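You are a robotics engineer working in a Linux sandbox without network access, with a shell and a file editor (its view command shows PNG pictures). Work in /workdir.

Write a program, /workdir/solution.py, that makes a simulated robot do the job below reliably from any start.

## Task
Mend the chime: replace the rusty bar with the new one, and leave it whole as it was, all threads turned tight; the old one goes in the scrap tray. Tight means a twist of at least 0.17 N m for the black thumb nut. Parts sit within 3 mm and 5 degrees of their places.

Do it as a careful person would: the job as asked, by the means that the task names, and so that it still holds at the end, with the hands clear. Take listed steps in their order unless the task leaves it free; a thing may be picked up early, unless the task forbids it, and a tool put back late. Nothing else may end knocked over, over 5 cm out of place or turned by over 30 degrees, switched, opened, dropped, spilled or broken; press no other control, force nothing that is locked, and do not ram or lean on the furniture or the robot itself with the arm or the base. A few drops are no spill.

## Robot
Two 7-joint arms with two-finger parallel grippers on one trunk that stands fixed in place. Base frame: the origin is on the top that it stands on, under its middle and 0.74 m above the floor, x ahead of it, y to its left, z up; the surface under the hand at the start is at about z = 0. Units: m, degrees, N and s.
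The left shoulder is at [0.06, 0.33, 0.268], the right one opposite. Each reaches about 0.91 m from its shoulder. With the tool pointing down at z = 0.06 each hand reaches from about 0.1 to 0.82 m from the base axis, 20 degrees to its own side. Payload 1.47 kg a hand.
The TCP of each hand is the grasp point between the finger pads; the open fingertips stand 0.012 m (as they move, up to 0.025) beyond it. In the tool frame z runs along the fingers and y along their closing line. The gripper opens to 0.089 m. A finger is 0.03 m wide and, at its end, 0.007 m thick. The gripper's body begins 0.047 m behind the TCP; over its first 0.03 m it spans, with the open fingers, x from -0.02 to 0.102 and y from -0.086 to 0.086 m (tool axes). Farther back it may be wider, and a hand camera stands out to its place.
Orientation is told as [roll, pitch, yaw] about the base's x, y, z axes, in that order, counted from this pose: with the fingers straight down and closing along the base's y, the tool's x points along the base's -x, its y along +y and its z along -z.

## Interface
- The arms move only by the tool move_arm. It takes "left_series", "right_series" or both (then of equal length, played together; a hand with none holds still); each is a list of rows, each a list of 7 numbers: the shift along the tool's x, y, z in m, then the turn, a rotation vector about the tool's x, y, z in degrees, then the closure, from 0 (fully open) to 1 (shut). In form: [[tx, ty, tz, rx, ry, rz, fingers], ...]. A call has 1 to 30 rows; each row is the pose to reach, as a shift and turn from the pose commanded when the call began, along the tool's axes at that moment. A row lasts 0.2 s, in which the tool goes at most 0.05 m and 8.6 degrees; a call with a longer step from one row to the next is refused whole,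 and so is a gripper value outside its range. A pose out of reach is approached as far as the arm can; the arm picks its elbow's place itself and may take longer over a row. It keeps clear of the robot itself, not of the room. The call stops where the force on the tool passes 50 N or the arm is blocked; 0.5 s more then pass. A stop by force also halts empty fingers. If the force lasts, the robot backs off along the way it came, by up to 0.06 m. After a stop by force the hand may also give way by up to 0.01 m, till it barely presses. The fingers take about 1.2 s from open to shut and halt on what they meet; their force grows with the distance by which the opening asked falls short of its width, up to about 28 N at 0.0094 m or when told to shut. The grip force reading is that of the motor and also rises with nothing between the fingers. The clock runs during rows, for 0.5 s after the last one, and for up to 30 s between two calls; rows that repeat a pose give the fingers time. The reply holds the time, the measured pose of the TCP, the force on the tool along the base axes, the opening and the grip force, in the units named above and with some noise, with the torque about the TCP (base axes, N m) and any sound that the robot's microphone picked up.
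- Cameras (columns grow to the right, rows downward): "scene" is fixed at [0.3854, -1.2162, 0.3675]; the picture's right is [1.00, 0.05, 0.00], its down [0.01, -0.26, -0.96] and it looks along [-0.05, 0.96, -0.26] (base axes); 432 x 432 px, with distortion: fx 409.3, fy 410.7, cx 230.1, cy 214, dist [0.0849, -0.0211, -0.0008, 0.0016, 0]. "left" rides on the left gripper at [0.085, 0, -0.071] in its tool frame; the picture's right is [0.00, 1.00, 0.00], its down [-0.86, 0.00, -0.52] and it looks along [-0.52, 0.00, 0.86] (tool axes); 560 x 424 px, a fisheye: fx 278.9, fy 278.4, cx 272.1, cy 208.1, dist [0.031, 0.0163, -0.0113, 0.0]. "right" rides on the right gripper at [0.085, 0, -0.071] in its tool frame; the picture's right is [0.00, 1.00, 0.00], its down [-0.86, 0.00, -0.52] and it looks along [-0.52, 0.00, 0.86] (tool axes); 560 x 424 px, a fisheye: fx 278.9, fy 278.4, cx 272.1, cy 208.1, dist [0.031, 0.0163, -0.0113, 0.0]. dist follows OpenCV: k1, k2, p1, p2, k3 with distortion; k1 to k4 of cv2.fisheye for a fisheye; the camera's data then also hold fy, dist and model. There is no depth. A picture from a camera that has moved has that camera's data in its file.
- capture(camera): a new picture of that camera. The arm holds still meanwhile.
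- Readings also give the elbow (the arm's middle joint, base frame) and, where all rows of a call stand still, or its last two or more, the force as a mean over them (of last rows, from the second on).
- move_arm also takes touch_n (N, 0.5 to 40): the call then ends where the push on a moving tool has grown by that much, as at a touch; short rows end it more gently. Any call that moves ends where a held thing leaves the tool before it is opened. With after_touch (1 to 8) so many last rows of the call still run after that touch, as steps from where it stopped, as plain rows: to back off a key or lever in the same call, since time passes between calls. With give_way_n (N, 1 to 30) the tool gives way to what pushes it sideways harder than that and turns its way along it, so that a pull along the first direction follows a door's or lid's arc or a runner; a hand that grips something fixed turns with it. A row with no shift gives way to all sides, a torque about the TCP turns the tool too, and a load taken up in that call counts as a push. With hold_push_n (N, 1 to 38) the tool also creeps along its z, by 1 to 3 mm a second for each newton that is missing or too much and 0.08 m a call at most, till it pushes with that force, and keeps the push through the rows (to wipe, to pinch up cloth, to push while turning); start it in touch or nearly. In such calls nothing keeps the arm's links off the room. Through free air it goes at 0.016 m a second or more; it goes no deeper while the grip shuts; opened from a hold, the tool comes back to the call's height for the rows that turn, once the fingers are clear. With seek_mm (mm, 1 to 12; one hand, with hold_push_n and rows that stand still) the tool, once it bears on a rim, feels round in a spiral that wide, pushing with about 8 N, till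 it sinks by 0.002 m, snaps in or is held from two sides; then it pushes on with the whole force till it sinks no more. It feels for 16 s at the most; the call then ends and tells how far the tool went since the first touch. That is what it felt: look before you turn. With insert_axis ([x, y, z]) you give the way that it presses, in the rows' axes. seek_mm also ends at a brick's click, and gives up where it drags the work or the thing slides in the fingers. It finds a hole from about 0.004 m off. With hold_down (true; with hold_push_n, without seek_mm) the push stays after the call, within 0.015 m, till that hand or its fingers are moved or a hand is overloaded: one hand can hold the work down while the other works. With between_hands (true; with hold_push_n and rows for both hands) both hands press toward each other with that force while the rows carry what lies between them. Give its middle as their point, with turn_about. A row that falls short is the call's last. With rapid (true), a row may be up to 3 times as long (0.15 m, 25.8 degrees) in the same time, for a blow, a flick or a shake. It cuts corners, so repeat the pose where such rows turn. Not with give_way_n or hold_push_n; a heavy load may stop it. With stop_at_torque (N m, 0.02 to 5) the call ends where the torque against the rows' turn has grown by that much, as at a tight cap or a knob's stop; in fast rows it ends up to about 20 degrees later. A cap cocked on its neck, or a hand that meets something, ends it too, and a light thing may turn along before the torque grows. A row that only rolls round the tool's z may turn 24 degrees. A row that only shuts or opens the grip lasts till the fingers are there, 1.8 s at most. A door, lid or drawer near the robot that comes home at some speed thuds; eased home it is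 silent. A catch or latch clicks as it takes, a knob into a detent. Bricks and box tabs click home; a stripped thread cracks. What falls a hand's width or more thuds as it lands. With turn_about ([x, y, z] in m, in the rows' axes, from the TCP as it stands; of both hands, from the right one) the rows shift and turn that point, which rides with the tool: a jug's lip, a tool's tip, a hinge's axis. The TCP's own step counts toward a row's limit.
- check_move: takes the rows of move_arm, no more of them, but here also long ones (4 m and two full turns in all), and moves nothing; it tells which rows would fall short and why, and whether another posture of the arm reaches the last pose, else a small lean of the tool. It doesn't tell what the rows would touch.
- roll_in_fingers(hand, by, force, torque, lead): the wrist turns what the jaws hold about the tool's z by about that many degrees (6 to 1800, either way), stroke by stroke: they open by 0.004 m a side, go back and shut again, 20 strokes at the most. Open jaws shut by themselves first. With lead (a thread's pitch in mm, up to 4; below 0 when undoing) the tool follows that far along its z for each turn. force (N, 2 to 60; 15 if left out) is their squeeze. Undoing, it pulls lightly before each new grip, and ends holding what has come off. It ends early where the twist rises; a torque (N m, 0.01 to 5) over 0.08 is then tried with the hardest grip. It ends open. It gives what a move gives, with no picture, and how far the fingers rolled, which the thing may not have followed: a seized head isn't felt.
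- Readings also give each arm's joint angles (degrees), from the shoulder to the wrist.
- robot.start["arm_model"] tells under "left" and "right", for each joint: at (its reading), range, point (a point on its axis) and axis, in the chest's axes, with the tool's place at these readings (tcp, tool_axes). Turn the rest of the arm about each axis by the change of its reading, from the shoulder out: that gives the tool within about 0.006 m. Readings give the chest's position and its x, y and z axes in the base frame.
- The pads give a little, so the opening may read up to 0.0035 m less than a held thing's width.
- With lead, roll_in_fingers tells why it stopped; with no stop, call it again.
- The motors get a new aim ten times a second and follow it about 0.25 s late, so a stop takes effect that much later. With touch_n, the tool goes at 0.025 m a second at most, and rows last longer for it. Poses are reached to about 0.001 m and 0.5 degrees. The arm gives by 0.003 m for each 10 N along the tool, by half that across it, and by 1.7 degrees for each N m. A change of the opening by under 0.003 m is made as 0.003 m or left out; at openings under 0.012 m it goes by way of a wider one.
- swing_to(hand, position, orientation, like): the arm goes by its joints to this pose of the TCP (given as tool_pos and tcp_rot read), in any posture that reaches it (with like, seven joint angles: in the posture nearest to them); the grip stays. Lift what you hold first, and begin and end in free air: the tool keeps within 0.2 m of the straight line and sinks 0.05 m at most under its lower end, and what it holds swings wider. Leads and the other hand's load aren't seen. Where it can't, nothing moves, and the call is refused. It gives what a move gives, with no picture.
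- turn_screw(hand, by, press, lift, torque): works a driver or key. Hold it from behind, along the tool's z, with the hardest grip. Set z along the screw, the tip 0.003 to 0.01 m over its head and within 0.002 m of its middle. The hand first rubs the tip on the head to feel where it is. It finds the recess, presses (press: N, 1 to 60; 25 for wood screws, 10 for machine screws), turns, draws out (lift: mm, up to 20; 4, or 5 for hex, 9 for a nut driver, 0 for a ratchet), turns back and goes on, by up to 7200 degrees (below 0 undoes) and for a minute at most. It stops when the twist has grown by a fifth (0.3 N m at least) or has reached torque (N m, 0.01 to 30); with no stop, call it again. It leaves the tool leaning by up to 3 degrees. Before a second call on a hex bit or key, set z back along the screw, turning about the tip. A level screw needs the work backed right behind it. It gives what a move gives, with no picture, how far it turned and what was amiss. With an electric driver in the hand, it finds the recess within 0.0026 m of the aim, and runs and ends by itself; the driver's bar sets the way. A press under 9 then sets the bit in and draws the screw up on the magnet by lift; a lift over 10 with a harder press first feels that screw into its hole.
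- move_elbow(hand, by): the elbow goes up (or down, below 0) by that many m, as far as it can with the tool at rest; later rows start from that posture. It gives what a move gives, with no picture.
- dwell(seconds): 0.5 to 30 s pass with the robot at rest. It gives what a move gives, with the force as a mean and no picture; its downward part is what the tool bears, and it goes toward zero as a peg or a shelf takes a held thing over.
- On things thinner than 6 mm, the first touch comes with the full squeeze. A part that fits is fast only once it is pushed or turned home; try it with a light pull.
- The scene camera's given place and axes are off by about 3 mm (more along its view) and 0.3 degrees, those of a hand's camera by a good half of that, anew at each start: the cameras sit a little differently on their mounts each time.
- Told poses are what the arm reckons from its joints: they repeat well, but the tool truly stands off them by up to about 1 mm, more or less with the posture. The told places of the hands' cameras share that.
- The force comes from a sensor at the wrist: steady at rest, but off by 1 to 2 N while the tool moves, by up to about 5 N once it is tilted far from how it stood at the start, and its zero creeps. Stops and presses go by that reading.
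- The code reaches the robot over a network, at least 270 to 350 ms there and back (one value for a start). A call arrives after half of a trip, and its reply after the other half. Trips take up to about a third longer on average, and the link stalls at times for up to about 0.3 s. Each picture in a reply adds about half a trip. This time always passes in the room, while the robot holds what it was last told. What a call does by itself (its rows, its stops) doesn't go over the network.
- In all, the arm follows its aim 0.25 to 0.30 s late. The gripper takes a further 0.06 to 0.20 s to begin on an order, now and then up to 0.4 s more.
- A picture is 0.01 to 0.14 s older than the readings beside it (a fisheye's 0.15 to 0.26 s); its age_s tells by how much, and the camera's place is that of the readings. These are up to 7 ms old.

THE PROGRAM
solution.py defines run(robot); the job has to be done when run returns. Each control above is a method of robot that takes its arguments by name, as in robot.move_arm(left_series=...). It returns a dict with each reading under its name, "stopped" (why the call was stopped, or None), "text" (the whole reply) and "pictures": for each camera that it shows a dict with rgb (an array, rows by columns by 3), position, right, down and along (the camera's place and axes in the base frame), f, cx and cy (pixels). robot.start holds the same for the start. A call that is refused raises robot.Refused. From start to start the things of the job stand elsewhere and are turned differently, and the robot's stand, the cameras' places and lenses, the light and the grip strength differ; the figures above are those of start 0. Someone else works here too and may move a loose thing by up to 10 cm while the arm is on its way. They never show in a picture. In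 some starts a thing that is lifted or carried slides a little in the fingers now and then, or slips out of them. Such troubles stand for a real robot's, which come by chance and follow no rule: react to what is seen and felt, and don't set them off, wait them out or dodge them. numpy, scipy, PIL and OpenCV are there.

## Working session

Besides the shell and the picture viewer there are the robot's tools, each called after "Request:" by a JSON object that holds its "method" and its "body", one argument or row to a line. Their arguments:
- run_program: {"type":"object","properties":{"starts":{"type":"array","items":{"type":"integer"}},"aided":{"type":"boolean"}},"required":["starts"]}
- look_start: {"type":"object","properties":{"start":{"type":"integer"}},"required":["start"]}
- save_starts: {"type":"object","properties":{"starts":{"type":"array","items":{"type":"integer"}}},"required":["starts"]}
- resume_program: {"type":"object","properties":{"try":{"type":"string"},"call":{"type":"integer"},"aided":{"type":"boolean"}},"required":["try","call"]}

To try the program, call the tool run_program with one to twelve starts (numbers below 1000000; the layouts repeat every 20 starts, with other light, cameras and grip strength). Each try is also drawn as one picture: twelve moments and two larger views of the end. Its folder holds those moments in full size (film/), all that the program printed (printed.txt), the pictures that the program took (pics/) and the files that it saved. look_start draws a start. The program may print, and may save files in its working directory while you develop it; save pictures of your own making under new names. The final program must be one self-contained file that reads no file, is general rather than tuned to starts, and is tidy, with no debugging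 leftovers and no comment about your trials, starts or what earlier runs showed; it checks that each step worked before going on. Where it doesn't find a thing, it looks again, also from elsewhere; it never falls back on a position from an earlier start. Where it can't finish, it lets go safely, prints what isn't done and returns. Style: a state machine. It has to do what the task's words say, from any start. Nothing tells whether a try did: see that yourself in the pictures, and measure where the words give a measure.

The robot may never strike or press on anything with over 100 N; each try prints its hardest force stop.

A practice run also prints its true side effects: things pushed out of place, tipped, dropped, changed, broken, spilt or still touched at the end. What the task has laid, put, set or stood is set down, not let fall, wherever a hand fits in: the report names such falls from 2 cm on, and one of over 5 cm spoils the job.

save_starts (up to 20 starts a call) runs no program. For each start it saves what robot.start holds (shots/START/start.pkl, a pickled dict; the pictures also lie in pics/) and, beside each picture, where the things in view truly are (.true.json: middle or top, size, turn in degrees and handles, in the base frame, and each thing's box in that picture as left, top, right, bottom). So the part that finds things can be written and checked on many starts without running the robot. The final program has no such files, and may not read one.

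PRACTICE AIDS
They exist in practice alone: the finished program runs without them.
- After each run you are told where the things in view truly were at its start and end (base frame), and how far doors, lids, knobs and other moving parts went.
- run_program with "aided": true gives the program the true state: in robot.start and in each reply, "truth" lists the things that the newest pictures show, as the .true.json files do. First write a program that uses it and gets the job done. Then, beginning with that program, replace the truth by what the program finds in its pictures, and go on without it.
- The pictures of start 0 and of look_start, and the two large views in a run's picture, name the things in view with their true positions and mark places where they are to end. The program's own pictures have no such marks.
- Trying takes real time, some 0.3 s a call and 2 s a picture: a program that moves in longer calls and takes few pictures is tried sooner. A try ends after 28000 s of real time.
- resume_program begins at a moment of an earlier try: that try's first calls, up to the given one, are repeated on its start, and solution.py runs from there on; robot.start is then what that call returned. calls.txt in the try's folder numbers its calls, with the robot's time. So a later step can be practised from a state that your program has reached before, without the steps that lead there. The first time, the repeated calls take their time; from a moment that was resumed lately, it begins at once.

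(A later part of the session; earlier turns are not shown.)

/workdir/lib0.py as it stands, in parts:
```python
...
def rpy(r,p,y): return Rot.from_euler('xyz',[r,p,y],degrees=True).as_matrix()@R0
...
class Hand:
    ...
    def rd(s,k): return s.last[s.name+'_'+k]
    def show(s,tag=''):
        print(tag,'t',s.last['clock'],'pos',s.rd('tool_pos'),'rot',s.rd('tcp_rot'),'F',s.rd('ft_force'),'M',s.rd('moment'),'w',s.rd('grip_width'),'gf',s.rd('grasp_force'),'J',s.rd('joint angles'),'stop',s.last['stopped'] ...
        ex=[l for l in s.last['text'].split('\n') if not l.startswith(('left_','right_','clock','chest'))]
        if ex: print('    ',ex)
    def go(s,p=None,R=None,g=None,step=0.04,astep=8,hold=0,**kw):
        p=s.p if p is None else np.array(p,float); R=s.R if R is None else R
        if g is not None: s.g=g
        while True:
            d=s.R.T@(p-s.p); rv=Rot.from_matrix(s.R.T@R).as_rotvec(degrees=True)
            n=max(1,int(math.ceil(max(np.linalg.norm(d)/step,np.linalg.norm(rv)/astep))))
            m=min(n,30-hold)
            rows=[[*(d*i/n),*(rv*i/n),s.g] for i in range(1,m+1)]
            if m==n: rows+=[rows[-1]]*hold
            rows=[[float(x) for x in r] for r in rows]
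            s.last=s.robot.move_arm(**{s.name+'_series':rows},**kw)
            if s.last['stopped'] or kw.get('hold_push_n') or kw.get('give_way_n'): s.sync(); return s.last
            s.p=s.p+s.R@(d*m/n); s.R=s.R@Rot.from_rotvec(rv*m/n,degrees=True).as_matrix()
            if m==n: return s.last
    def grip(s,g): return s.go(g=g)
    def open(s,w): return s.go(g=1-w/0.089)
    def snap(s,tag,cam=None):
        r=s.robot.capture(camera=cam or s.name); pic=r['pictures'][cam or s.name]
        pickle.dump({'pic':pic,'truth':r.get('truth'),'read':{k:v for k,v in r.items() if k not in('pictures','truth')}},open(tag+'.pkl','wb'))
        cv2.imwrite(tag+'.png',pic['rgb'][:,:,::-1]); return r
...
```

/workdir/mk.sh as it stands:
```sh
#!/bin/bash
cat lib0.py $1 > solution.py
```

Request:
{"method": "run_program", "body": {
  "starts": [0],
  "aided": true
}}

```text
start 0: the program ran to its end; ended at 29 s after 19 calls; force stops 0; side effects: none; picture: runs/002_start0/film.png
truly, at the start (base frame, m): new bar middle [0.353, -0.463, 0.019], turned -66.0 degrees; chime cover middle [0.226, -0.198, 0.057], turned -45.0 degrees; scrap tray top [0.544, -0.552, 0.004], turned -45.0 degrees; leaflet middle [0.509, -0.138, 0.133], turned -46.0 degrees; card rest middle [0.353, -0.463, 0.009], turned -66.0 degrees; scrap tray middle [0.544, -0.552, 0.013], turned -45.0 degrees; door chime base middle [0.226, -0.198, 0.03], turned -45.0 degrees
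truly, at the end (base frame, m): new bar middle [0.353, -0.463, 0.019], turned -66.0 degrees; chime cover middle [0.226, -0.198, 0.057], turned -45.0 degrees; scrap tray top [0.544, -0.552, 0.004], turned -45.0 degrees; door chime base middle [0.226, -0.198, 0.03], turned -45.0 degrees; leaflet middle [0.511, -0.109, 0.133], turned -50.0 degrees; card rest middle [0.353, -0.463, 0.009], turned -66.0 degrees
ow a turn about the tool's z of: [50.0, -360.0]"]
 t 11.2 pos [0.4441, -0.2018, 0.2617] rot [-0.1, -22.1, 44.3] F [-0.1, 0.0, -0.1] M [0.03, -0.03, -0.01] w 0.0889 gf 0.0 J [-42.1, -41.4, 45.7, 140.6, 50.5, 62.8, 114.0] stop None
     ["right joints allow a turn about the tool's z of: [70.0, -360.0]"]
 t 13.6 pos [0.5206, -0.2806, 0.2621] rot [-0.1, -22.1, 44.3] F [0.0, 0.1, -0.2] M [0.02, -0.02, -0.01] w 0.0889 gf 0.1 J [-55.0, -21.5, 49.6, 129.4, 40.5, 56.3, 109.8] stop None
     ["right joints allow a turn about the tool's z of: [80.0, -300.0]"]
 t 19.4 pos [0.2438, -0.2234, 0.262] rot [3.2, -4.9, -23.8] F [0.0, -0.2, -0.1] M [0.04, -0.02, 0.0] w 0.0889 gf 0.0 J [-47.4, -92.3, 34.6, 151.2, 42.9, 110.9, 175.4] stop None
     ["right hand out of reach, approached as far as the arm can: row 10 (row 10: the arm would meet the robot's body; short by 0.011 m and 7.0 degrees)", "right joints allow a turn about the tool's z of: [0.0, -360.0]"]
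 t 23.4 pos [0.2437, -0.2235, 0.2619] rot [-4.7, -3.4, 66.8] F [0.3, -0.1, 0.0] M [0.02, 0.03, 0.0] w 0.0889 gf 0.0 J [-23.0, -77.2, 30.5, 154.1, 32.4, 94.3, 103.6] stop None
     ["right joints allow a turn about the tool's z of: [80.0, -360.0]"]
 t 25.4 pos [0.2509, -0.2226, 0.1922] rot [-4.9, -3.3, 66.6] F [0.0, -0.1, 0.2] M [0.01, 0.0, 0.0] w 0.0889 gf 0.1 J [-20.1, -79.7, 39.9, 164.5, 41.3, 86.2, 103.4] stop None
     ["right joints allow a turn about the tool's z of: [20.0, -360.0]"]
 t 28.4 pos [0.2434, -0.223, 0.2627] rot [-1.2, -6.1, 21.5] F [0.1, -0.2, 0.0] M [0.04, 0.01, 0.01] w 0.0889 gf 0.1 J [-35.1, -84.8, 33.5, 152.8, 38.3, 102.0, 139.6] stop None
     ["right joints allow a turn about the tool's z of: [40.0, -360.0]"]
[{'name': 'new bar', 'centre': [0.353, -0.463, 0.019], 'size': [0.152, 0.028, 0.004], 'yaw': -66.0, 'tilt': 0, 'foot_top_z': [0.017, 0.022]}, {'name': 'chime cover', 'centre': [0.226, -0.198, 0.057], 'size': [0.209, 0.151, 0.078], 'yaw': -45.0, 'tilt': 0, 'foot_top_z': [0.018, 0.096]}, {'name': 'scrap tray', 'top': [0.544, -0.552, 0.004], 'size': [0.19, 0.1], 'yaw': -45.0}, {'name': 'door chime base', 'centre': [0.226, -0.198, 0.03], 'size': [0.3, 0.18, 0.061], 'yaw': -45.0, 'tilt': 0, 'foot_top_z': [0.0, 0.061]}, {'name': 'leaflet', 'centre': [0.511, -0.109, 0.133], 'size': [0.42, 0.193, 0.265], 'yaw': -50.0, 'tilt': 0, 'foot_top_z': [0.0, 0.265]}, {'name': 'card rest', 'centre': [0.353, -0.463, 0.009], 'size': [0.12, 0.06, 0.017], 'yaw': -66.0, 'tilt': 0, 'foot_top_z': [0.0, 0.017]}]
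taken
```

```bash
cd /workdir; ls runs/002_start0 runs/002_start0/*/; head -c 2500 runs/002_start0/printed.txt | tail -c 1600; cat runs/002_start0/calls.txt
```

```text
runs/002_start0:
calls.txt
film
film.png
leaf0.pkl
leaf0.png
leaf1.pkl
leaf1.png
leaf2.pkl
leaf2.png
leaf3.pkl
leaf3.png
pics
printed.txt
solution.py
top0.pkl
top0.png
top1.pkl
top1.png
top2.pkl
top2.png
top3.pkl
top3.png

runs/002_start0/film/:
00_0s.png
01_0s.png
02_7s.png
03_7s.png
04_14s.png
05_14s.png
06_19s.png
07_19s.png
08_25s.png
09_25s.png
10_29s.png
11_29s.png

runs/002_start0/pics/:
000_left.json
000_left.png
000_right.json
000_right.png
000_scene.json
000_scene.png
005_right.json
005_right.png
007_right.json
007_right.png
009_right.json
009_right.png
012_right.json
012_right.png
016_right.json
016_right.png
018_right.json
018_right.png
021_right.json
021_right.png
023_right.json
023_right.png
t': 0, 'foot_top_z': [0.0, 0.061]}]
 t 2.5 pos [0.3976, 0.291, 0.3294] rot [1.7, -0.4, -0.3] F [-6.1, -23.9, -2.8] M [1.34, -0.38, 0.4] w 0.086 gf 0.0 J [17.9, -27.6, -7.8, 126.2, -5.4, 81.1, -168.6] stop None
     ["left joints allow a turn about the tool's z of: [10.0, -360.0]"]
 t 4.0 pos [0.3798, -0.4201, 0.3298] rot [-0.2, -0.2, 0.0] F [0.1, 0.1, -0.1] M [0.0, 0.01, 0.01] w 0.0889 gf 0.1 J [-64.5, -37.5, 35.0, 126.2, 20.4, 85.9, 143.0] stop None
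     ["right joints allow a turn about the tool's z of: [90.0, -360.0]"]
 t 6.7 pos [0.3979, -0.2458, 0.2789] rot [-0.1, -22.1, 44.3] F [0.0, -0.2, -0.1] M [0.04, -0.02, 0.0] w 0.0889 gf 0.1 J [-36.9, -49.2, 32.5, 146.3, 45.4, 70.0, 110.8] stop None
     ["right joints allow a turn about the tool's z of: [80.0, -360.0]"]
 t 9.0 pos [0.3674, -0.1213, 0.2617] rot [-0.2, -22.1, 44.3] F [0.2, -0.2, -0.2] M [0.05, 0.01, 0.0] w 0.0889 gf 0.1 J [-28.3, -57.5, 46.0, 146.7, 55.4, 68.6, 126.5] stop None
     ["right joints allow a turn about the tool's z of: [50.0, -360.0]"]
 t 11.2 pos [0.4441, -0.2018, 0.2617] rot [-0.1, -22.1, 44.3] F [-0.1, 0.0, -0.1] M [0.03, -0.03, -0.01] w 0.0889 gf 0.0 J [-42.1, -41.4, 45.7, 140.6, 50.5, 62.8, 114.0] stop None
     ["right joints allow a turn about the tool's z of: [70.0, -360.0]"]
 t 13.6 pos [0.5206, -0.2806, 0.2621] rot [-0.1, -22.1, 44.3] F [0.0, 0.1, -0.2] M [0.02, -0.02, -0.01] w 0.0889 gf 0.1 J [-55.0, -21.5, 49.6, 129.4, 40.5, 56.3, 109.8] stop None
     ["right joints allow a turn about the tool's z of: [80.0, -300.0]"]
 t 19.4 pos [0.2438, -0.2234, 0.262] rot [3.2, -4.9, -23.8] F [0.0, 1 2.5 s move_arm
2 4.0 s move_arm
3 6.7 s move_arm
4 7.0 s capture
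5 9.0 s move_arm
6 9.4 s capture
7 11.2 s move_arm
8 11.6 s capture
9 13.6 s move_arm
10 14.0 s capture
11 16.2 s move_arm
12 19.4 s move_arm
13 19.7 s capture
14 23.4 s move_arm
15 23.8 s capture
16 25.4 s move_arm
17 25.9 s capture
18 28.4 s move_arm
19 28.7 s capture
```

View /workdir/runs/002_start0/film.png

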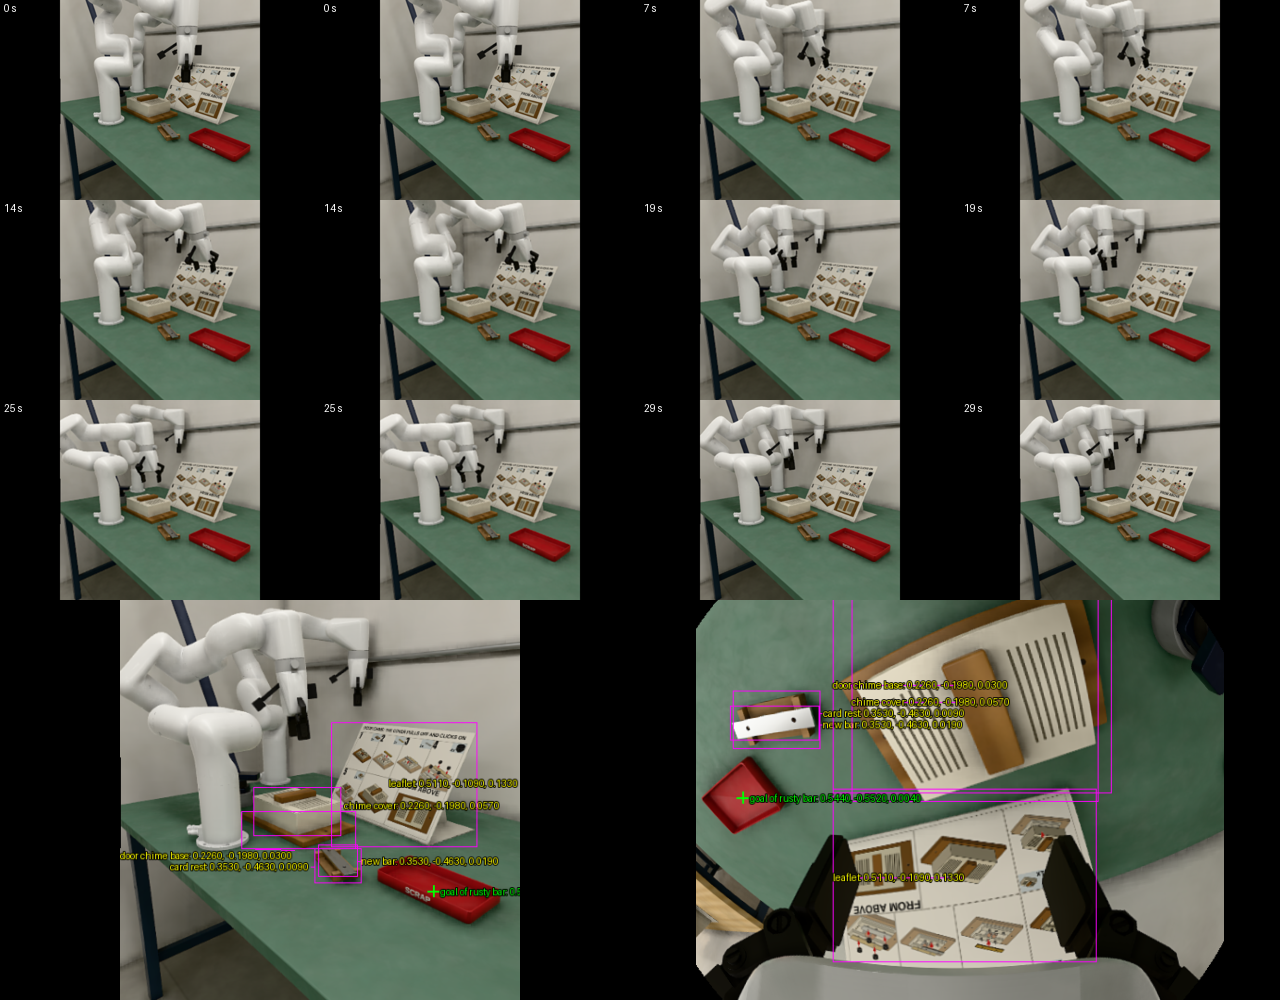

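```bash
cd /workdir; python3 -c "
import cv2,numpy as np
d='runs/002_start0/'
ims=[cv2.resize(cv2.imread(d+f'leaf{i}.png')[::-1,::-1],None,fx=1.7,fy=1.7,interpolation=cv2.INTER_CUBIC) for i in range(4)]
cv2.imwrite('tmp/a.png',np.vstack([np.hstack(ims[:2]),np.hstack(ims[2:])]))
"
```

```text
(no output)
```

View /workdir/tmp/a.png

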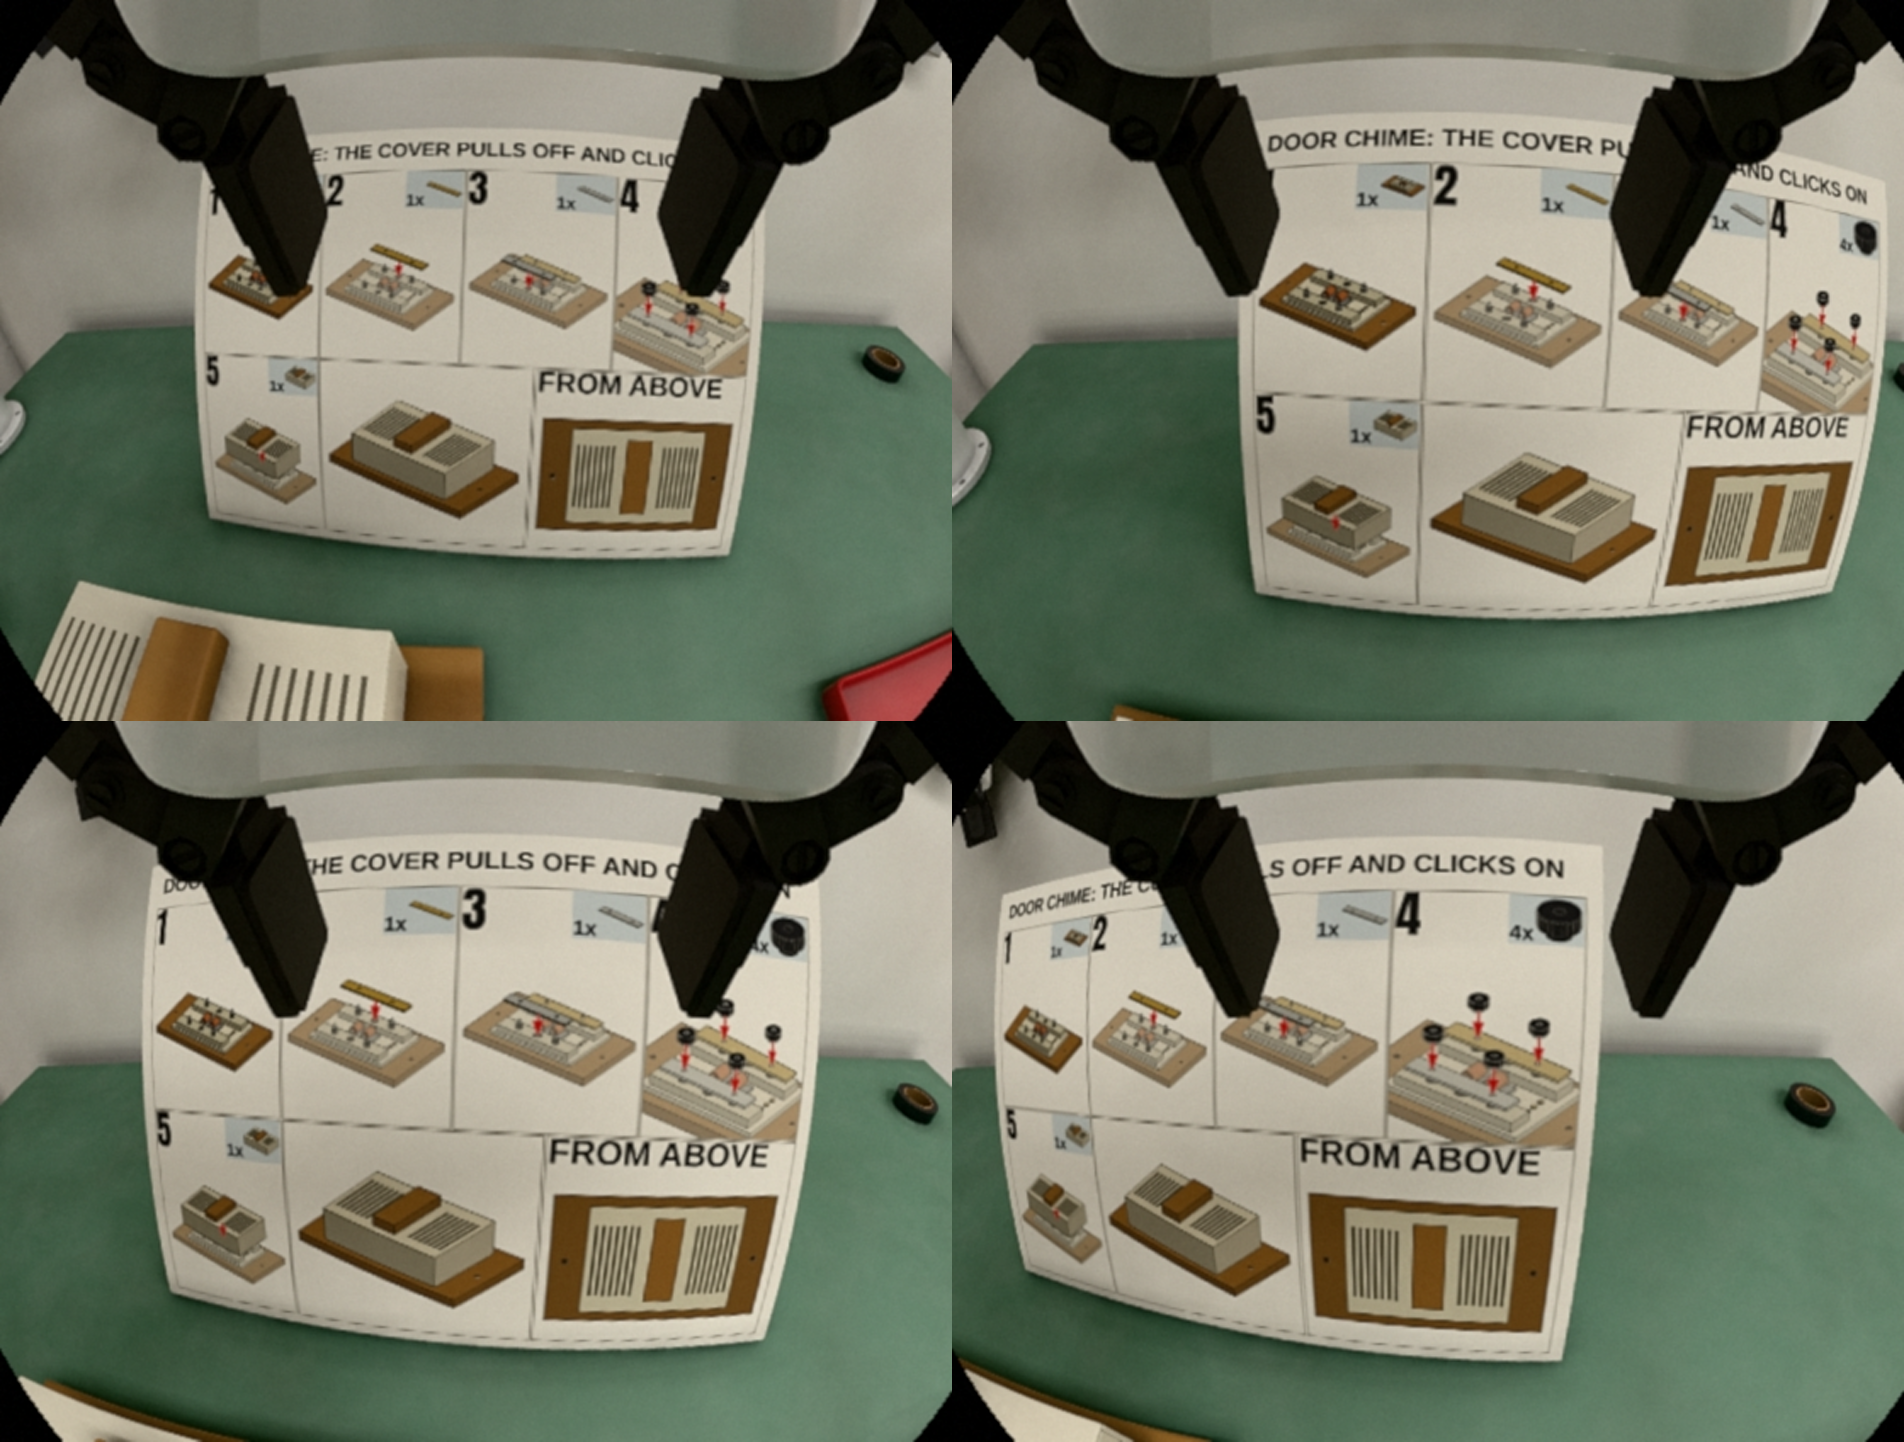

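```bash
cd /workdir; cat > p2.py <<'EOF'
def truth(r,n):
    for t in r['truth']:
        if t['name']==n and 'centre' in t: return t
def run(robot):
    H=Hand(robot,'right'); L=Hand(robot,'left')
    L.go([L.p[0],L.p[1],0.32]); L.show()
    H.go([0.42,-0.52,0.32]); H.show()
    c=np.array([0.226,-0.198,0.]); u=np.array([.7071,-.7071,0]); v=np.array([.7071,.7071,0]); Z=np.array([0,0,1.])
    L.go(c+Z*0.32,rpy(0,0,45)); L.show()
    L.go(c+Z*0.22,rpy(0,0,45),hold=1); L.show(); L.snap('c0')
    L.go(c+Z*0.22,rpy(0,0,135),hold=1); L.show(); L.snap('c1')
    L.go(c+Z*0.22,rpy(0,0,225),hold=1); L.show(); L.snap('c2')
    L.go(c+Z*0.14,hold=1); L.show(); L.snap('c3')
    L.go(c+Z*0.101,hold=1); L.show()
    L.grip(1); L.show()
    for i in range(8):
        L.go(L.p+Z*0.003,hold=2); L.show()
    r=L.snap('c4','scene'); print(r['truth'])
    L.go(L.p+Z*0.06,hold=2); L.show()
    r=L.snap('c5','scene'); print(r['truth'])
EOF
./mk.sh p2.py
```

```text
(no output)
```

Request:
{"method": "run_program", "body": {
  "starts": [0],
  "aided": true
}}

```text
start 0: the program ran to its end; ended at 35 s after 24 calls; force stops 0; side effects: none; picture: runs/003_start0/film.png
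truly, at the start (base frame, m): new bar middle [0.353, -0.463, 0.019], turned -66.0 degrees; chime cover middle [0.226, -0.198, 0.057], turned -45.0 degrees; scrap tray top [0.544, -0.552, 0.004], turned -45.0 degrees; leaflet middle [0.509, -0.138, 0.133], turned -46.0 degrees; card rest middle [0.353, -0.463, 0.009], turned -66.0 degrees; scrap tray middle [0.544, -0.552, 0.013], turned -45.0 degrees; door chime base middle [0.226, -0.198, 0.03], turned -45.0 degrees
truly, at the end (base frame, m): new bar middle [0.353, -0.463, 0.019], turned -66.0 degrees; chime cover middle [0.226, -0.198, 0.057], turned -45.0 degrees; scrap tray top [0.544, -0.552, 0.004], turned -45.0 degrees; door chime base middle [0.226, -0.198, 0.03], turned -45.0 degrees; card rest middle [0.353, -0.463, 0.009], turned -66.0 degrees; leaflet middle [0.509, -0.138, 0.133], turned -46.0 degrees; scrap tray middle [0.544, -0.552, 0.013], turned -45.0 degrees
 w 0.0 gf 17.8 J [68.8, 15.1, 2.1, 98.8, -0.6, 66.1, 112.9] stop None
     ["left joints allow a turn about the tool's z of: [150.0, -60.0]"]
 t 32.0 pos [0.2414, -0.1869, 0.2254] rot [0.0, 0.0, -138.1] F [-0.3, 0.3, 0.0] M [-0.06, -0.04, 0.0] w 0.0 gf 17.9 J [68.8, 15.0, 2.1, 98.4, -0.6, 66.6, 112.9] stop None
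     ["left joints allow a turn about the tool's z of: [150.0, -60.0]"]
[{'name': 'new bar', 'centre': [0.353, -0.463, 0.019], 'size': [0.152, 0.028, 0.004], 'yaw': -66.0, 'tilt': 0, 'foot_top_z': [0.017, 0.022]}, {'name': 'chime cover', 'centre': [0.226, -0.198, 0.057], 'size': [0.209, 0.151, 0.078], 'yaw': -45.0, 'tilt': 0, 'foot_top_z': [0.018, 0.096]}, {'name': 'scrap tray', 'top': [0.544, -0.552, 0.004], 'size': [0.19, 0.1], 'yaw': -45.0}, {'name': 'door chime base', 'centre': [0.226, -0.198, 0.03], 'size': [0.3, 0.18, 0.061], 'yaw': -45.0, 'tilt': 0, 'foot_top_z': [0.0, 0.061]}, {'name': 'leaflet', 'centre': [0.509, -0.138, 0.133], 'size': [0.42, 0.193, 0.265], 'yaw': -46.0, 'tilt': 0, 'foot_top_z': [0.0, 0.265]}, {'name': 'card rest', 'centre': [0.353, -0.463, 0.009], 'size': [0.12, 0.06, 0.017], 'yaw': -66.0, 'tilt': 0, 'foot_top_z': [0.0, 0.017]}, {'name': 'scrap tray', 'centre': [0.544, -0.552, 0.013], 'size': [0.2, 0.11, 0.025], 'yaw': -45.0, 'tilt': 0, 'foot_top_z': [0.0, 0.025]}]
 t 34.1 pos [0.2418, -0.1864, 0.2852] rot [0.0, 0.0, -138.1] F [-0.4, 0.3, 0.2] M [-0.06, -0.06, 0.0] w 0.0 gf 17.8 J [68.4, 13.7, 2.5, 90.4, -0.6, 75.9, 112.8] stop None
     ["left joints allow a turn about the tool's z of: [160.0, -60.0]"]
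[{'name': 'new bar', 'centre': [0.353, -0.463, 0.019], 'size': [0.152, 0.028, 0.004], 'yaw': -66.0, 'tilt': 0, 'foot_top_z': [0.017, 0.022]}, {'name': 'chime cover', 'centre': [0.226, -0.198, 0.057], 'size': [0.209, 0.151, 0.078], 'yaw': -45.0, 'tilt': 0, 'foot_top_z': [0.018, 0.096]}, {'name': 'scrap tray', 'top': [0.544, -0.552, 0.004], 'size': [0.19, 0.1], 'yaw': -45.0}, {'name': 'door chime base', 'centre': [0.226, -0.198, 0.03], 'size': [0.3, 0.18, 0.061], 'yaw': -45.0, 'tilt': 0, 'foot_top_z': [0.0, 0.061]}, {'name': 'card rest', 'centre': [0.353, -0.463, 0.009], 'size': [0.12, 0.06, 0.017], 'yaw': -66.0, 'tilt': 0, 'foot_top_z': [0.0, 0.017]}, {'name': 'leaflet', 'centre': [0.509, -0.138, 0.133], 'size': [0.42, 0.193, 0.265], 'yaw': -46.0, 'tilt': 0, 'foot_top_z': [0.0, 0.265]}, {'name': 'scrap tray', 'centre': [0.544, -0.552, 0.013], 'size': [0.2, 0.11, 0.025], 'yaw': -45.0, 'tilt': 0, 'foot_top_z': [0.0, 0.025]}]
```

```bash
cd /workdir; grep -v "^\[{" runs/003_start0/printed.txt | head -20 | cut -c1-330
```

```text
 t 1.1 pos [0.4613, -0.0316, 0.3193] rot [0.0, 0.0, 0.1] F [-0.1, 0.1, -0.4] M [-0.03, -0.01, 0.0] w 0.0889 gf 0.0 J [33.1, 12.5, 10.3, 86.6, -2.2, 81.1, -136.4] stop None
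     ["left joints allow a turn about the tool's z of: [40.0, -310.0]"]
 t 2.4 pos [0.42, -0.5202, 0.3201] rot [-0.1, -0.1, 0.0] F [0.2, 0.0, -0.3] M [0.0, 0.03, 0.0] w 0.0889 gf 0.1 J [-73.7, -18.9, 39.0, 116.3, 12.0, 78.8, 141.4] stop None
     ["right joints allow a turn about the tool's z of: [80.0, -330.0]"]
 t 4.9 pos [0.2415, -0.1868, 0.3203] rot [-0.2, 0.1, 41.9] F [0.0, 0.0, -0.1] M [-0.02, 0.01, 0.0] w 0.0889 gf 0.0 J [53.8, 14.6, 20.0, 84.5, -5.0, 81.6, -64.1] stop None
     ['left hand out of reach, approached as far as the arm can: row 8 (row 8: the arm would meet the other arm; short by 0.02 m and 3.0 degrees)', "left joints allow a turn about the tool's z of: [10.0, -240.0]"]
 t 6.0 pos [0.2419, -0.1867, 0.3203] rot [-0.2, 0.1, 41.8] F [0.0, 0.3, 0.0] M [-0.05, 0.01, 0.0] w 0.0889 gf 0.1 J [53.8, 14.5, 20.0, 84.5, -4.9, 81.6, -64.3] stop None
     ['left hand out of reach, approached as far as the arm can: row 1 (row 1: the arm would meet the other arm; short by 0.033 m and 0.0 degrees)', "left joints allow a turn about the tool's z of: [10.0, -240.0]"]
 t 10.0 pos [0.2419, -0.1864, 0.3198] rot [-0.1, 0.0, 131.8] F [0.0, 0.2, 0.0] M [-0.03, 0.0, 0.0] w 0.0889 gf 0.0 J [59.9, 14.2, 12.7, 84.4, -3.2, 81.8, 24.5] stop None
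     ["left joints allow a turn about the tool's z of: [100.0, -150.0]"]
 t 14.1 pos [0.2414, -0.1863, 0.3201] rot [-0.1, 0.0, -138.1] F [0.2, 0.1, 0.0] M [-0.02, 0.04, 0.0] w 0.0889 gf 0.1 J [65.8, 14.0, 5.7, 84.4, -1.3, 81.8, 113.5] stop None
     ["left joints allow a turn about the tool's z of: [190.0, -60.0]"]
 t 16.1 pos [0.2418, -0.1861, 0.2399] rot [-0.1, 0.0, -138.1] F [-0.3, 0.2, 0.4] M [-0.04, -0.04, 0.0] w 0.0889 gf 0.0 J [69.0, 14.6, 1.7, 96.6, -0.4, 68.9, 112.8] stop None
     ["left joints allow a turn about the tool's z of: [150.0, -60.0]"]
 t 17.9 pos [0.2417, -0.1866, 0.201] rot [-0.1, 0.0, -138.1] F [-0.2, 0.1, 0.1] M [-0.03, -0.03, 0.01] w 0.0889 gf 0.1 J [68.8, 16.1, 2.0, 101.0, -0.6, 63.0, 112.9] stop None
     ["left joints allow a turn about the tool's z of: [150.0, -60.0]"]
 t 20.2 pos [0.2417, -0.1867, 0.2014] rot [0.0, 0.0, -138.1] F [-0.2, 0.1, 0.0] M [-0.02, -0.02, 0.0] w 0.0 gf 18.0 J [68.9, 16.0, 2.0, 101.1, -0.6, 62.9, 112.9] stop None
     ["left joints allow a turn about the tool's z of: [150.0, -60.0]"]
 t 21.6 pos [0.2415, -0.1865, 0.2045] rot [0.0, 0.0, -138.1] F [-0.1, 0.0, -0.2] M [-0.01, -0.02, 0.0] w 0.0 gf 17.4 J [68.8, 15.9, 2.0, 100.8, -0.6, 63.4, 112.9] stop None
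     ["left joints allow a turn about the tool's z of: [150.0, -60.0]"]
```

View /workdir/runs/003_start0/film.png

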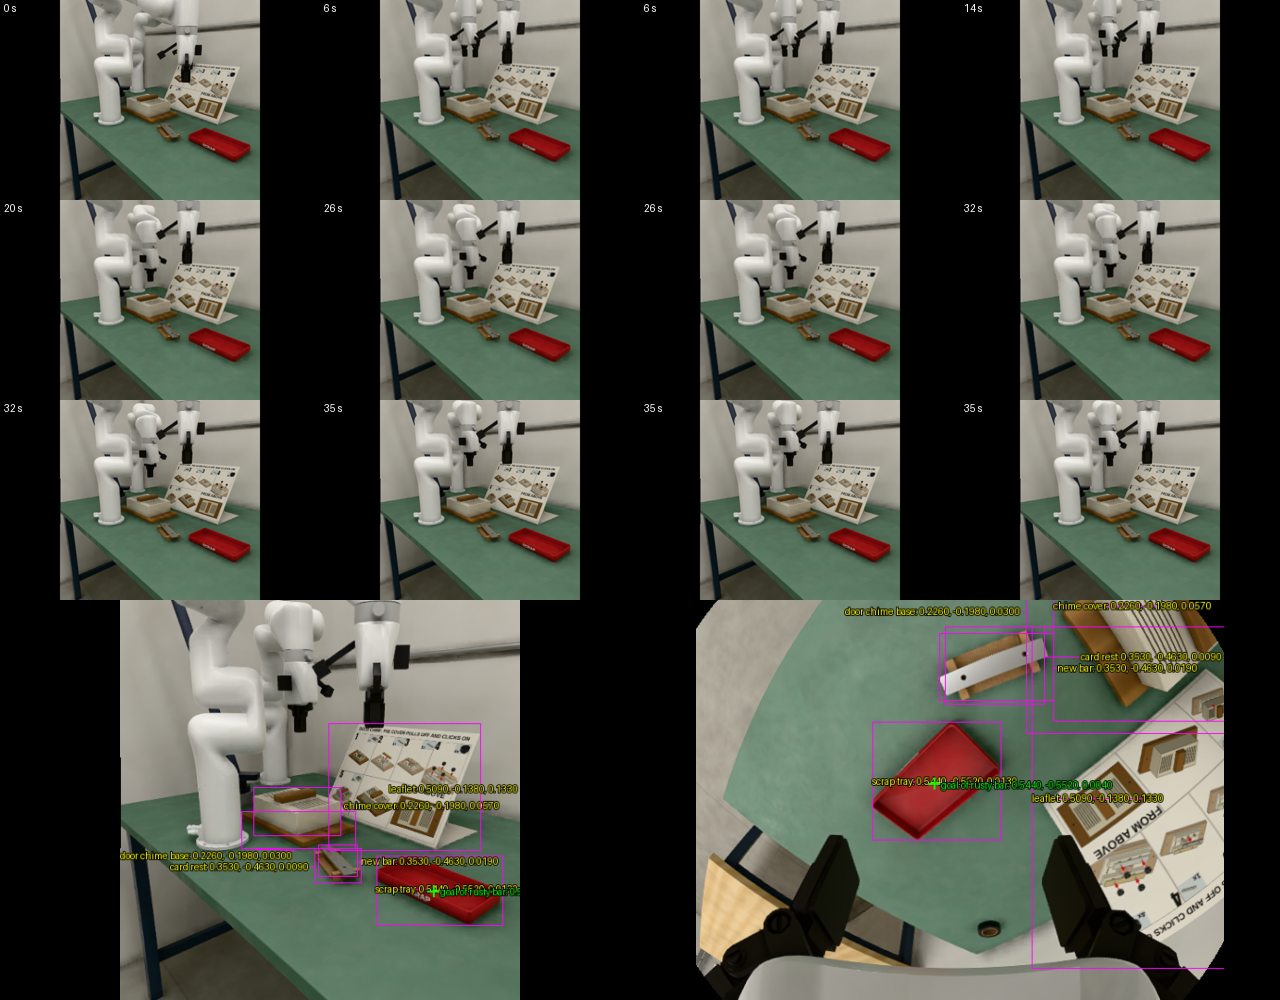

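```bash
cd /workdir; cat > kin.py <<'EOF'
import numpy as np, pickle
from scipy.spatial.transform import Rotation as Rot
from scipy.optimize import least_squares
from lib0 import rpy, unrpy
S=pickle.load(open('/workdir/shots/0/start.pkl','rb'))
def fk(side,q,pts=False):
    m=S['arm_model'][side]; R=np.eye(3); t=np.zeros(3); P=[]
    for a,p,ax,qi in zip(m['at'],m['point'],m['axis'],q):
        p=np.array(p); ax=np.array(ax); ax=ax/np.linalg.norm(ax)
        P.append(R@p+t+[0,0,0.268])
        Ri=Rot.from_rotvec(ax*np.radians(qi-a)).as_matrix()
        t=R@(p-Ri@p)+t; R=R@Ri
    tcp=R@np.array(m['tcp'])+t+[0,0,0.268]; Rt=R@np.array(m['tool_axes']).T
    return (tcp,Rt,np.array(P)) if pts else (tcp,Rt)
def ik(side,p,R,q0,j3=0):
    def res(q):
        t,Rt=fk(side,q); return np.r_[(t-p)*1000,Rot.from_matrix(Rt@R.T).as_rotvec(degrees=True),(q[2]-j3)]
    r=least_squares(res,q0); return r.x,r.cost
if __name__=='__main__':
    np.set_printoptions(precision=3,suppress=True)
    for side in ('right','left'):
        print(side,fk(side,[0,0,0,90,0,90,0],True))
    for z in (0.05,0.1,0.2,0.3):
      for r in (0.165,0.212,0.26):
        a=np.radians(38); p=np.array([0.06+r*np.cos(a),-0.33+r*np.sin(a),z])
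        q,c=ik('right',p,rpy(0,0,225),[38,-40,0,150,0,60,0]); print(z,r,q.round(0),round(c,3),fk('right',q,True)[2][3])
EOF
python3 kin.py
```

```text
right (array([ 0.531, -0.33 ,  0.392]), array([[ 1.,  0., -0.],
       [ 0., -1.,  0.],
       [-0., -0., -1.]]), array([[ 0.06 , -0.33 ,  0.268],
       [ 0.06 , -0.33 ,  0.268],
       [ 0.06 , -0.33 ,  0.561],
       [ 0.113, -0.33 ,  0.561],
       [ 0.455, -0.33 ,  0.639],
       [ 0.455, -0.33 ,  0.639],
       [ 0.531, -0.33 ,  0.541]]))
left (array([0.531, 0.33 , 0.392]), array([[ 1.,  0.,  0.],
       [ 0., -1., -0.],
       [ 0.,  0., -1.]]), array([[0.06 , 0.33 , 0.268],
       [0.06 , 0.33 , 0.268],
       [0.06 , 0.33 , 0.561],
       [0.113, 0.33 , 0.561],
       [0.455, 0.33 , 0.639],
       [0.455, 0.33 , 0.639],
       [0.531, 0.33 , 0.542]]))
0.05 0.165 [ 38. -56.   0. 189.  -0.  47.  -7.] 0.0 [-0.108 -0.461  0.476]
0.05 0.212 [ 38. -33.  -0. 180.  -0.  33.  -7.] 0.0 [-0.031 -0.401  0.543]
0.05 0.26 [ 38. -19.   0. 171.  -0.  28.  -7.] 0.0 [ 0.024 -0.358  0.562]
0.1 0.165 [ 38. -69.  -0. 184.  -0.  65.  -7.] 0.0 [-0.14  -0.486  0.424]
0.1 0.212 [ 38. -46.  -0. 177.  -0.  50.  -7.] 0.0 [-0.079 -0.438  0.508]
0.1 0.26 [ 38. -31.   0. 168.  -0.  43.  -7.] 0.0 [-0.023 -0.395  0.547]
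0.2 0.165 [ 38. -71.  -0. 168.  -0.  83.  -7.] 0.0 [-0.145 -0.49   0.412]
0.2 0.212 [ 38. -56.   0. 163.  -0.  73.  -7.] 0.0 [-0.109 -0.462  0.475]
0.2 0.26 [ 38. -43.  -0. 157.  -0.  65.  -7.] 0.0 [-0.066 -0.428  0.519]
0.3 0.165 [ 38. -65.   0. 150.  -0.  95.  -7.] 0.0 [-0.133 -0.481  0.437]
0.3 0.212 [ 38. -55.  -0. 147.  -0.  88.  -7.] 0.0 [-0.105 -0.459  0.48 ]
0.3 0.26 [ 38. -44.   0. 142.  -0.  82.  -7.] 0.0 [-0.071 -0.432  0.515]
```

```bash
cd /workdir; python3 - <<'EOF'
s=open('lib0.py').read()
s=s.replace("if s.last['stopped'] or kw.get","if s.last['stopped'] or 'out of reach' in s.last['text'] or kw.get")
s=s.replace("ex=[l for l in s.last['text'].split('\\n') if not l.startswith(('left_','right_','clock','chest'))]","ex=[l for l in s.last['text'].split('\\n') if not l.startswith(('left_','right_','clock','chest')) and 'joints allow' not in l]")
s+='''
def truth(r,n):
    for t in r['truth']:
        if t['name']==n and 'centre' in t: return t
def showtruth(r):
    for t in r.get('truth',[]): print('   T',t)
U=np.array([.70711,-.70711,0]); V=np.array([.70711,.70711,0]); Z=np.array([0,0,1.])
'''
open('lib0.py','w').write(s)
EOF
cat > p2.py <<'EOF'
def run(robot):
    H=Hand(robot,'right'); L=Hand(robot,'left')
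    L.go([L.p[0],L.p[1],0.32]); L.show()
    H.go([0.42,-0.52,0.32]); H.show()
    H.go([0.20,-0.78,0.30],rpy(0,0,0)); H.show(); print(H.rd('elbow'))
    c=np.array([0.226,-0.198,0.]); u=U;v=V
    L.go(c+Z*0.32,rpy(0,0,110)); L.show()
    L.go(c+Z*0.22,rpy(0,0,135),hold=1); L.show(); L.snap('c1')
    L.go(c+Z*0.22,rpy(0,0,45),hold=1); L.show(); L.snap('c0')
    L.go(c+Z*0.22,rpy(0,0,135),hold=1); L.show()
    L.go(c+Z*0.22,rpy(0,0,225),hold=1); L.show(); L.snap('c2')
    L.go(c+Z*0.14,hold=1); L.show(); L.snap('c3')
    L.go(c+Z*0.101,hold=1); L.show()
    L.grip(1); L.show()
    for i in range(8):
        L.go(L.p+Z*0.003,hold=2); L.show()
    r=L.snap('c4','scene')
    L.go(L.p+Z*0.06,hold=2); L.show()
    r=L.snap('c5','scene'); showtruth(r)
EOF
./mk.sh p2.py
```

```text
(no output)
```

Request:
{"method": "run_program", "body": {
  "starts": [0],
  "aided": true
}}

```text
start 0: the program ran to its end; ended at 43 s after 26 calls; force stops 0; side effects: chime base was pushed out of place; chime cover is still touched; picture: runs/004_start0/film.png
truly, at the start (base frame, m): new bar middle [0.353, -0.463, 0.019], turned -66.0 degrees; chime cover middle [0.226, -0.198, 0.057], turned -45.0 degrees; scrap tray top [0.544, -0.552, 0.004], turned -45.0 degrees; leaflet middle [0.509, -0.138, 0.133], turned -46.0 degrees; card rest middle [0.353, -0.463, 0.009], turned -66.0 degrees; scrap tray middle [0.544, -0.552, 0.013], turned -45.0 degrees; door chime base middle [0.226, -0.198, 0.03], turned -45.0 degrees
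truly, at the end (base frame, m): new bar middle [0.353, -0.463, 0.019], turned -66.0 degrees; chime cover middle [0.226, -0.197, 0.139], turned -45.0 degrees; scrap tray top [0.544, -0.552, 0.004], turned -45.0 degrees; door chime base middle [0.226, -0.197, 0.112], turned -45.0 degrees; leaflet middle [0.509, -0.138, 0.133], turned -46.0 degrees; card rest middle [0.353, -0.463, 0.009], turned -66.0 degrees
1.4, 2.4] M [-0.1, 0.15, -0.09] w 0.04 gf 27.5 J [71.8, 24.2, 1.0, 106.5, -0.9, 49.5, 118.1] stop None
 t 28.9 pos [0.2261, -0.1981, 0.1024] rot [0.0, 0.3, -135.1] F [-0.2, -0.6, -2.6] M [-0.02, -0.24, 0.11] w 0.04 gf 27.8 J [71.8, 24.2, 1.0, 106.5, -0.9, 49.5, 118.1] stop None
 t 30.4 pos [0.2259, -0.1971, 0.1025] rot [0.0, 0.3, -135.1] F [-0.3, 0.9, -10.9] M [-0.48, -0.43, 0.17] w 0.04 gf 27.2 J [71.7, 24.0, 1.0, 106.7, -0.9, 49.5, 118.1] stop None
 t 31.9 pos [0.2266, -0.1967, 0.1039] rot [-0.2, 0.4, -135.1] F [-0.1, 0.2, -16.0] M [-0.05, -0.01, 0.01] w 0.04 gf 27.8 J [71.7, 24.0, 1.0, 106.5, -0.9, 49.8, 118.0] stop None
 t 33.3 pos [0.226, -0.1964, 0.1063] rot [-0.2, 0.4, -135.1] F [-0.3, 0.4, -15.9] M [-0.08, -0.03, 0.0] w 0.04 gf 27.4 J [71.7, 23.7, 1.0, 106.5, -0.9, 50.2, 118.1] stop None
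 t 34.8 pos [0.2258, -0.1965, 0.1091] rot [-0.2, 0.4, -135.1] F [-0.1, 0.2, -15.9] M [-0.06, 0.0, 0.01] w 0.04 gf 26.9 J [71.7, 23.4, 1.0, 106.4, -0.9, 50.5, 118.1] stop None
 t 37.0 pos [0.2256, -0.1973, 0.1191] rot [-0.2, 0.4, -135.1] F [-0.1, 0.6, -16.0] M [-0.1, 0.02, 0.0] w 0.04 gf 27.4 J [71.7, 22.7, 1.1, 105.6, -0.8, 52.1, 118.1] stop None
 t 38.5 pos [0.2263, -0.1979, 0.1219] rot [-0.2, 0.4, -135.1] F [-0.1, 0.3, -15.9] M [-0.06, 0.0, 0.0] w 0.04 gf 27.5 J [71.6, 22.6, 1.1, 105.3, -0.8, 52.4, 118.1] stop None
 t 40.0 pos [0.2262, -0.1975, 0.1245] rot [-0.2, 0.4, -135.1] F [-0.3, 0.2, -15.6] M [-0.05, -0.04, 0.0] w 0.04 gf 27.2 J [71.6, 22.3, 1.1, 105.2, -0.8, 52.8, 118.1] stop None
 t 42.2 pos [0.226, -0.1977, 0.1842] rot [-0.2, 0.4, -135.1] F [-0.1, 0.3, -15.8] M [-0.06, 0.0, 0.0] w 0.04 gf 27.6 J [71.4, 18.2, 1.4, 100.7, -0.8, 61.4, 118.0] stop None
   T {'name': 'new bar', 'centre': [0.353, -0.463, 0.019], 'size': [0.152, 0.028, 0.004], 'yaw': -66.0, 'tilt': 0, 'foot_top_z': [0.017, 0.022]}
   T {'name': 'chime cover', 'centre': [0.226, -0.197, 0.139], 'size': [0.209, 0.151, 0.078], 'yaw': -45.0, 'tilt': 0, 'foot_top_z': [0.1, 0.179]}
   T {'name': 'scrap tray', 'top': [0.544, -0.552, 0.004], 'size': [0.19, 0.1], 'yaw': -45.0}
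   T {'name': 'door chime base', 'centre': [0.226, -0.197, 0.112], 'size': [0.3, 0.18, 0.061], 'yaw': -45.0, 'tilt': 0, 'foot_top_z': [0.081, 0.143]}
   T {'name': 'leaflet', 'centre': [0.509, -0.138, 0.133], 'size': [0.42, 0.193, 0.265], 'yaw': -46.0, 'tilt': 0, 'foot_top_z': [0.0, 0.265]}
   T {'name': 'card rest', 'centre': [0.353, -0.463, 0.009], 'size': [0.12, 0.06, 0.017], 'yaw': -66.0, 'tilt': 0, 'foot_top_z': [0.0, 0.017]}
```

```bash
cd /workdir; grep -v "^   T" runs/004_start0/printed.txt | head -14 | cut -c1-250; cat > mont.py <<'EOF'
import sys,cv2,numpy as np
# usage: mont.py scale cols files...
sc=float(sys.argv[1]); cols=int(sys.argv[2]); ims=[cv2.imread(f) for f in sys.argv[3:]]
h=max(i.shape[0] for i in ims); w=max(i.shape[1] for i in ims)
ims=[cv2.copyMakeBorder(i,0,h-i.shape[0],0,w-i.shape[1],cv2.BORDER_CONSTANT) for i in ims]
while len(ims)%cols: ims.append(np.zeros_like(ims[0]))
m=np.vstack([np.hstack(ims[k:k+cols]) for k in range(0,len(ims),cols)])
cv2.imwrite('/workdir/tmp/a.png',cv2.resize(m,None,fx=sc,fy=sc,interpolation=cv2.INTER_CUBIC if sc>1 else cv2.INTER_AREA))
EOF
python3 mont.py 1 3 runs/004_start0/c[0-5].png
```

```text
 t 1.1 pos [0.4613, -0.0316, 0.3193] rot [0.0, 0.0, 0.1] F [-0.1, 0.1, -0.4] M [-0.03, -0.01, 0.0] w 0.0889 gf 0.0 J [33.1, 12.5, 10.3, 86.6, -2.2, 81.1, -136.4] stop None
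 t 2.4 pos [0.42, -0.5202, 0.3201] rot [-0.1, -0.1, 0.0] F [0.2, 0.0, -0.3] M [0.0, 0.03, 0.0] w 0.0889 gf 0.1 J [-73.7, -18.9, 39.0, 116.3, 12.0, 78.8, 141.4] stop None
 t 5.8 pos [0.201, -0.7802, 0.3005] rot [-0.2, 0.0, 0.1] F [0.1, -0.2, 0.2] M [0.03, 0.01, 0.0] w 0.0889 gf 0.1 J [-85.8, -1.6, 13.1, 106.8, 0.3, 74.6, 107.1] stop None
[0.0751, -0.372, 0.5621]
 t 9.6 pos [0.2255, -0.1978, 0.3193] rot [-0.1, -0.3, 110.0] F [0.0, 0.0, -0.2] M [-0.01, 0.0, 0.0] w 0.0889 gf 0.1 J [59.6, 15.9, 15.9, 82.4, -4.5, 82.6, 5.5] stop None
 t 11.5 pos [0.2257, -0.1976, 0.2195] rot [0.2, 0.0, 135.0] F [-0.1, -0.1, 0.0] M [0.01, -0.01, 0.0] w 0.0889 gf 0.1 J [60.7, 16.6, 13.5, 97.8, -3.9, 66.0, 30.2] stop None
 t 14.4 pos [0.2258, -0.1978, 0.2203] rot [0.2, 0.2, 80.1] F [-0.2, 0.1, 0.2] M [-0.02, -0.03, -0.01] w 0.0889 gf 0.1 J [54.5, 17.2, 20.6, 97.6, -6.2, 66.3, -23.1] stop None
     ['left hand out of reach, approached as far as the arm can: row 8 (row 8: the arm would meet the other arm; short by 0.0 m and 5.0 degrees)']
 t 17.5 pos [0.2262, -0.1981, 0.2197] rot [-0.1, 0.1, 135.1] F [0.0, 0.3, 0.1] M [-0.04, -0.01, 0.01] w 0.0889 gf 0.0 J [62.1, 16.7, 12.0, 97.5, -3.9, 66.2, 30.2] stop None
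 t 21.0 pos [0.2255, -0.1979, 0.2197] rot [0.0, 0.4, -135.0] F [-0.2, 0.3, -0.1] M [-0.05, -0.04, 0.0] w 0.0889 gf 0.0 J [69.9, 16.5, 3.3, 97.4, -1.4, 66.4, 118.6] stop None
 t 23.0 pos [0.2263, -0.1977, 0.1394] rot [0.0, 0.4, -135.0] F [-0.2, 0.4, -0.3] M [-0.08, -0.02, 0.0] w 0.0889 gf 0.0 J [69.5, 21.1, 3.5, 104.4, -1.9, 54.7, 118.9] stop None
 t 24.8 pos [0.2267, -0.1976, 0.1008] rot [0.0, 0.4, -135.0] F [-0.2, 0.6, -0.2] M [-0.09, -0.02, 0.0] w 0.0889 gf 0.0 J [71.8, 24.4, 0.9, 106.5, -0.9, 49.4, 118.2] stop None
 t 27.4 pos [0.2261, -0.1981, 0.1024] rot [0.0, 0.3, -135.1] F [-0.4, 1.4, 2.4] M [-0.1, 0.15, -0.09] w 0.04 gf 27.5 J [71.8, 24.2, 1.0, 106.5, -0.9, 49.5, 118.1] stop None
 t 28.9 pos [0.2261, -0.1981, 0.1024] rot [0.0, 0.3, -135.1] F [-0.2, -0.6, -2.6] M [-0.02, -0.24, 0.11] w 0.04 gf 27.8 J [71.8, 24.2, 1.0, 106.5, -0.9, 49.5, 118.1] stop None
```

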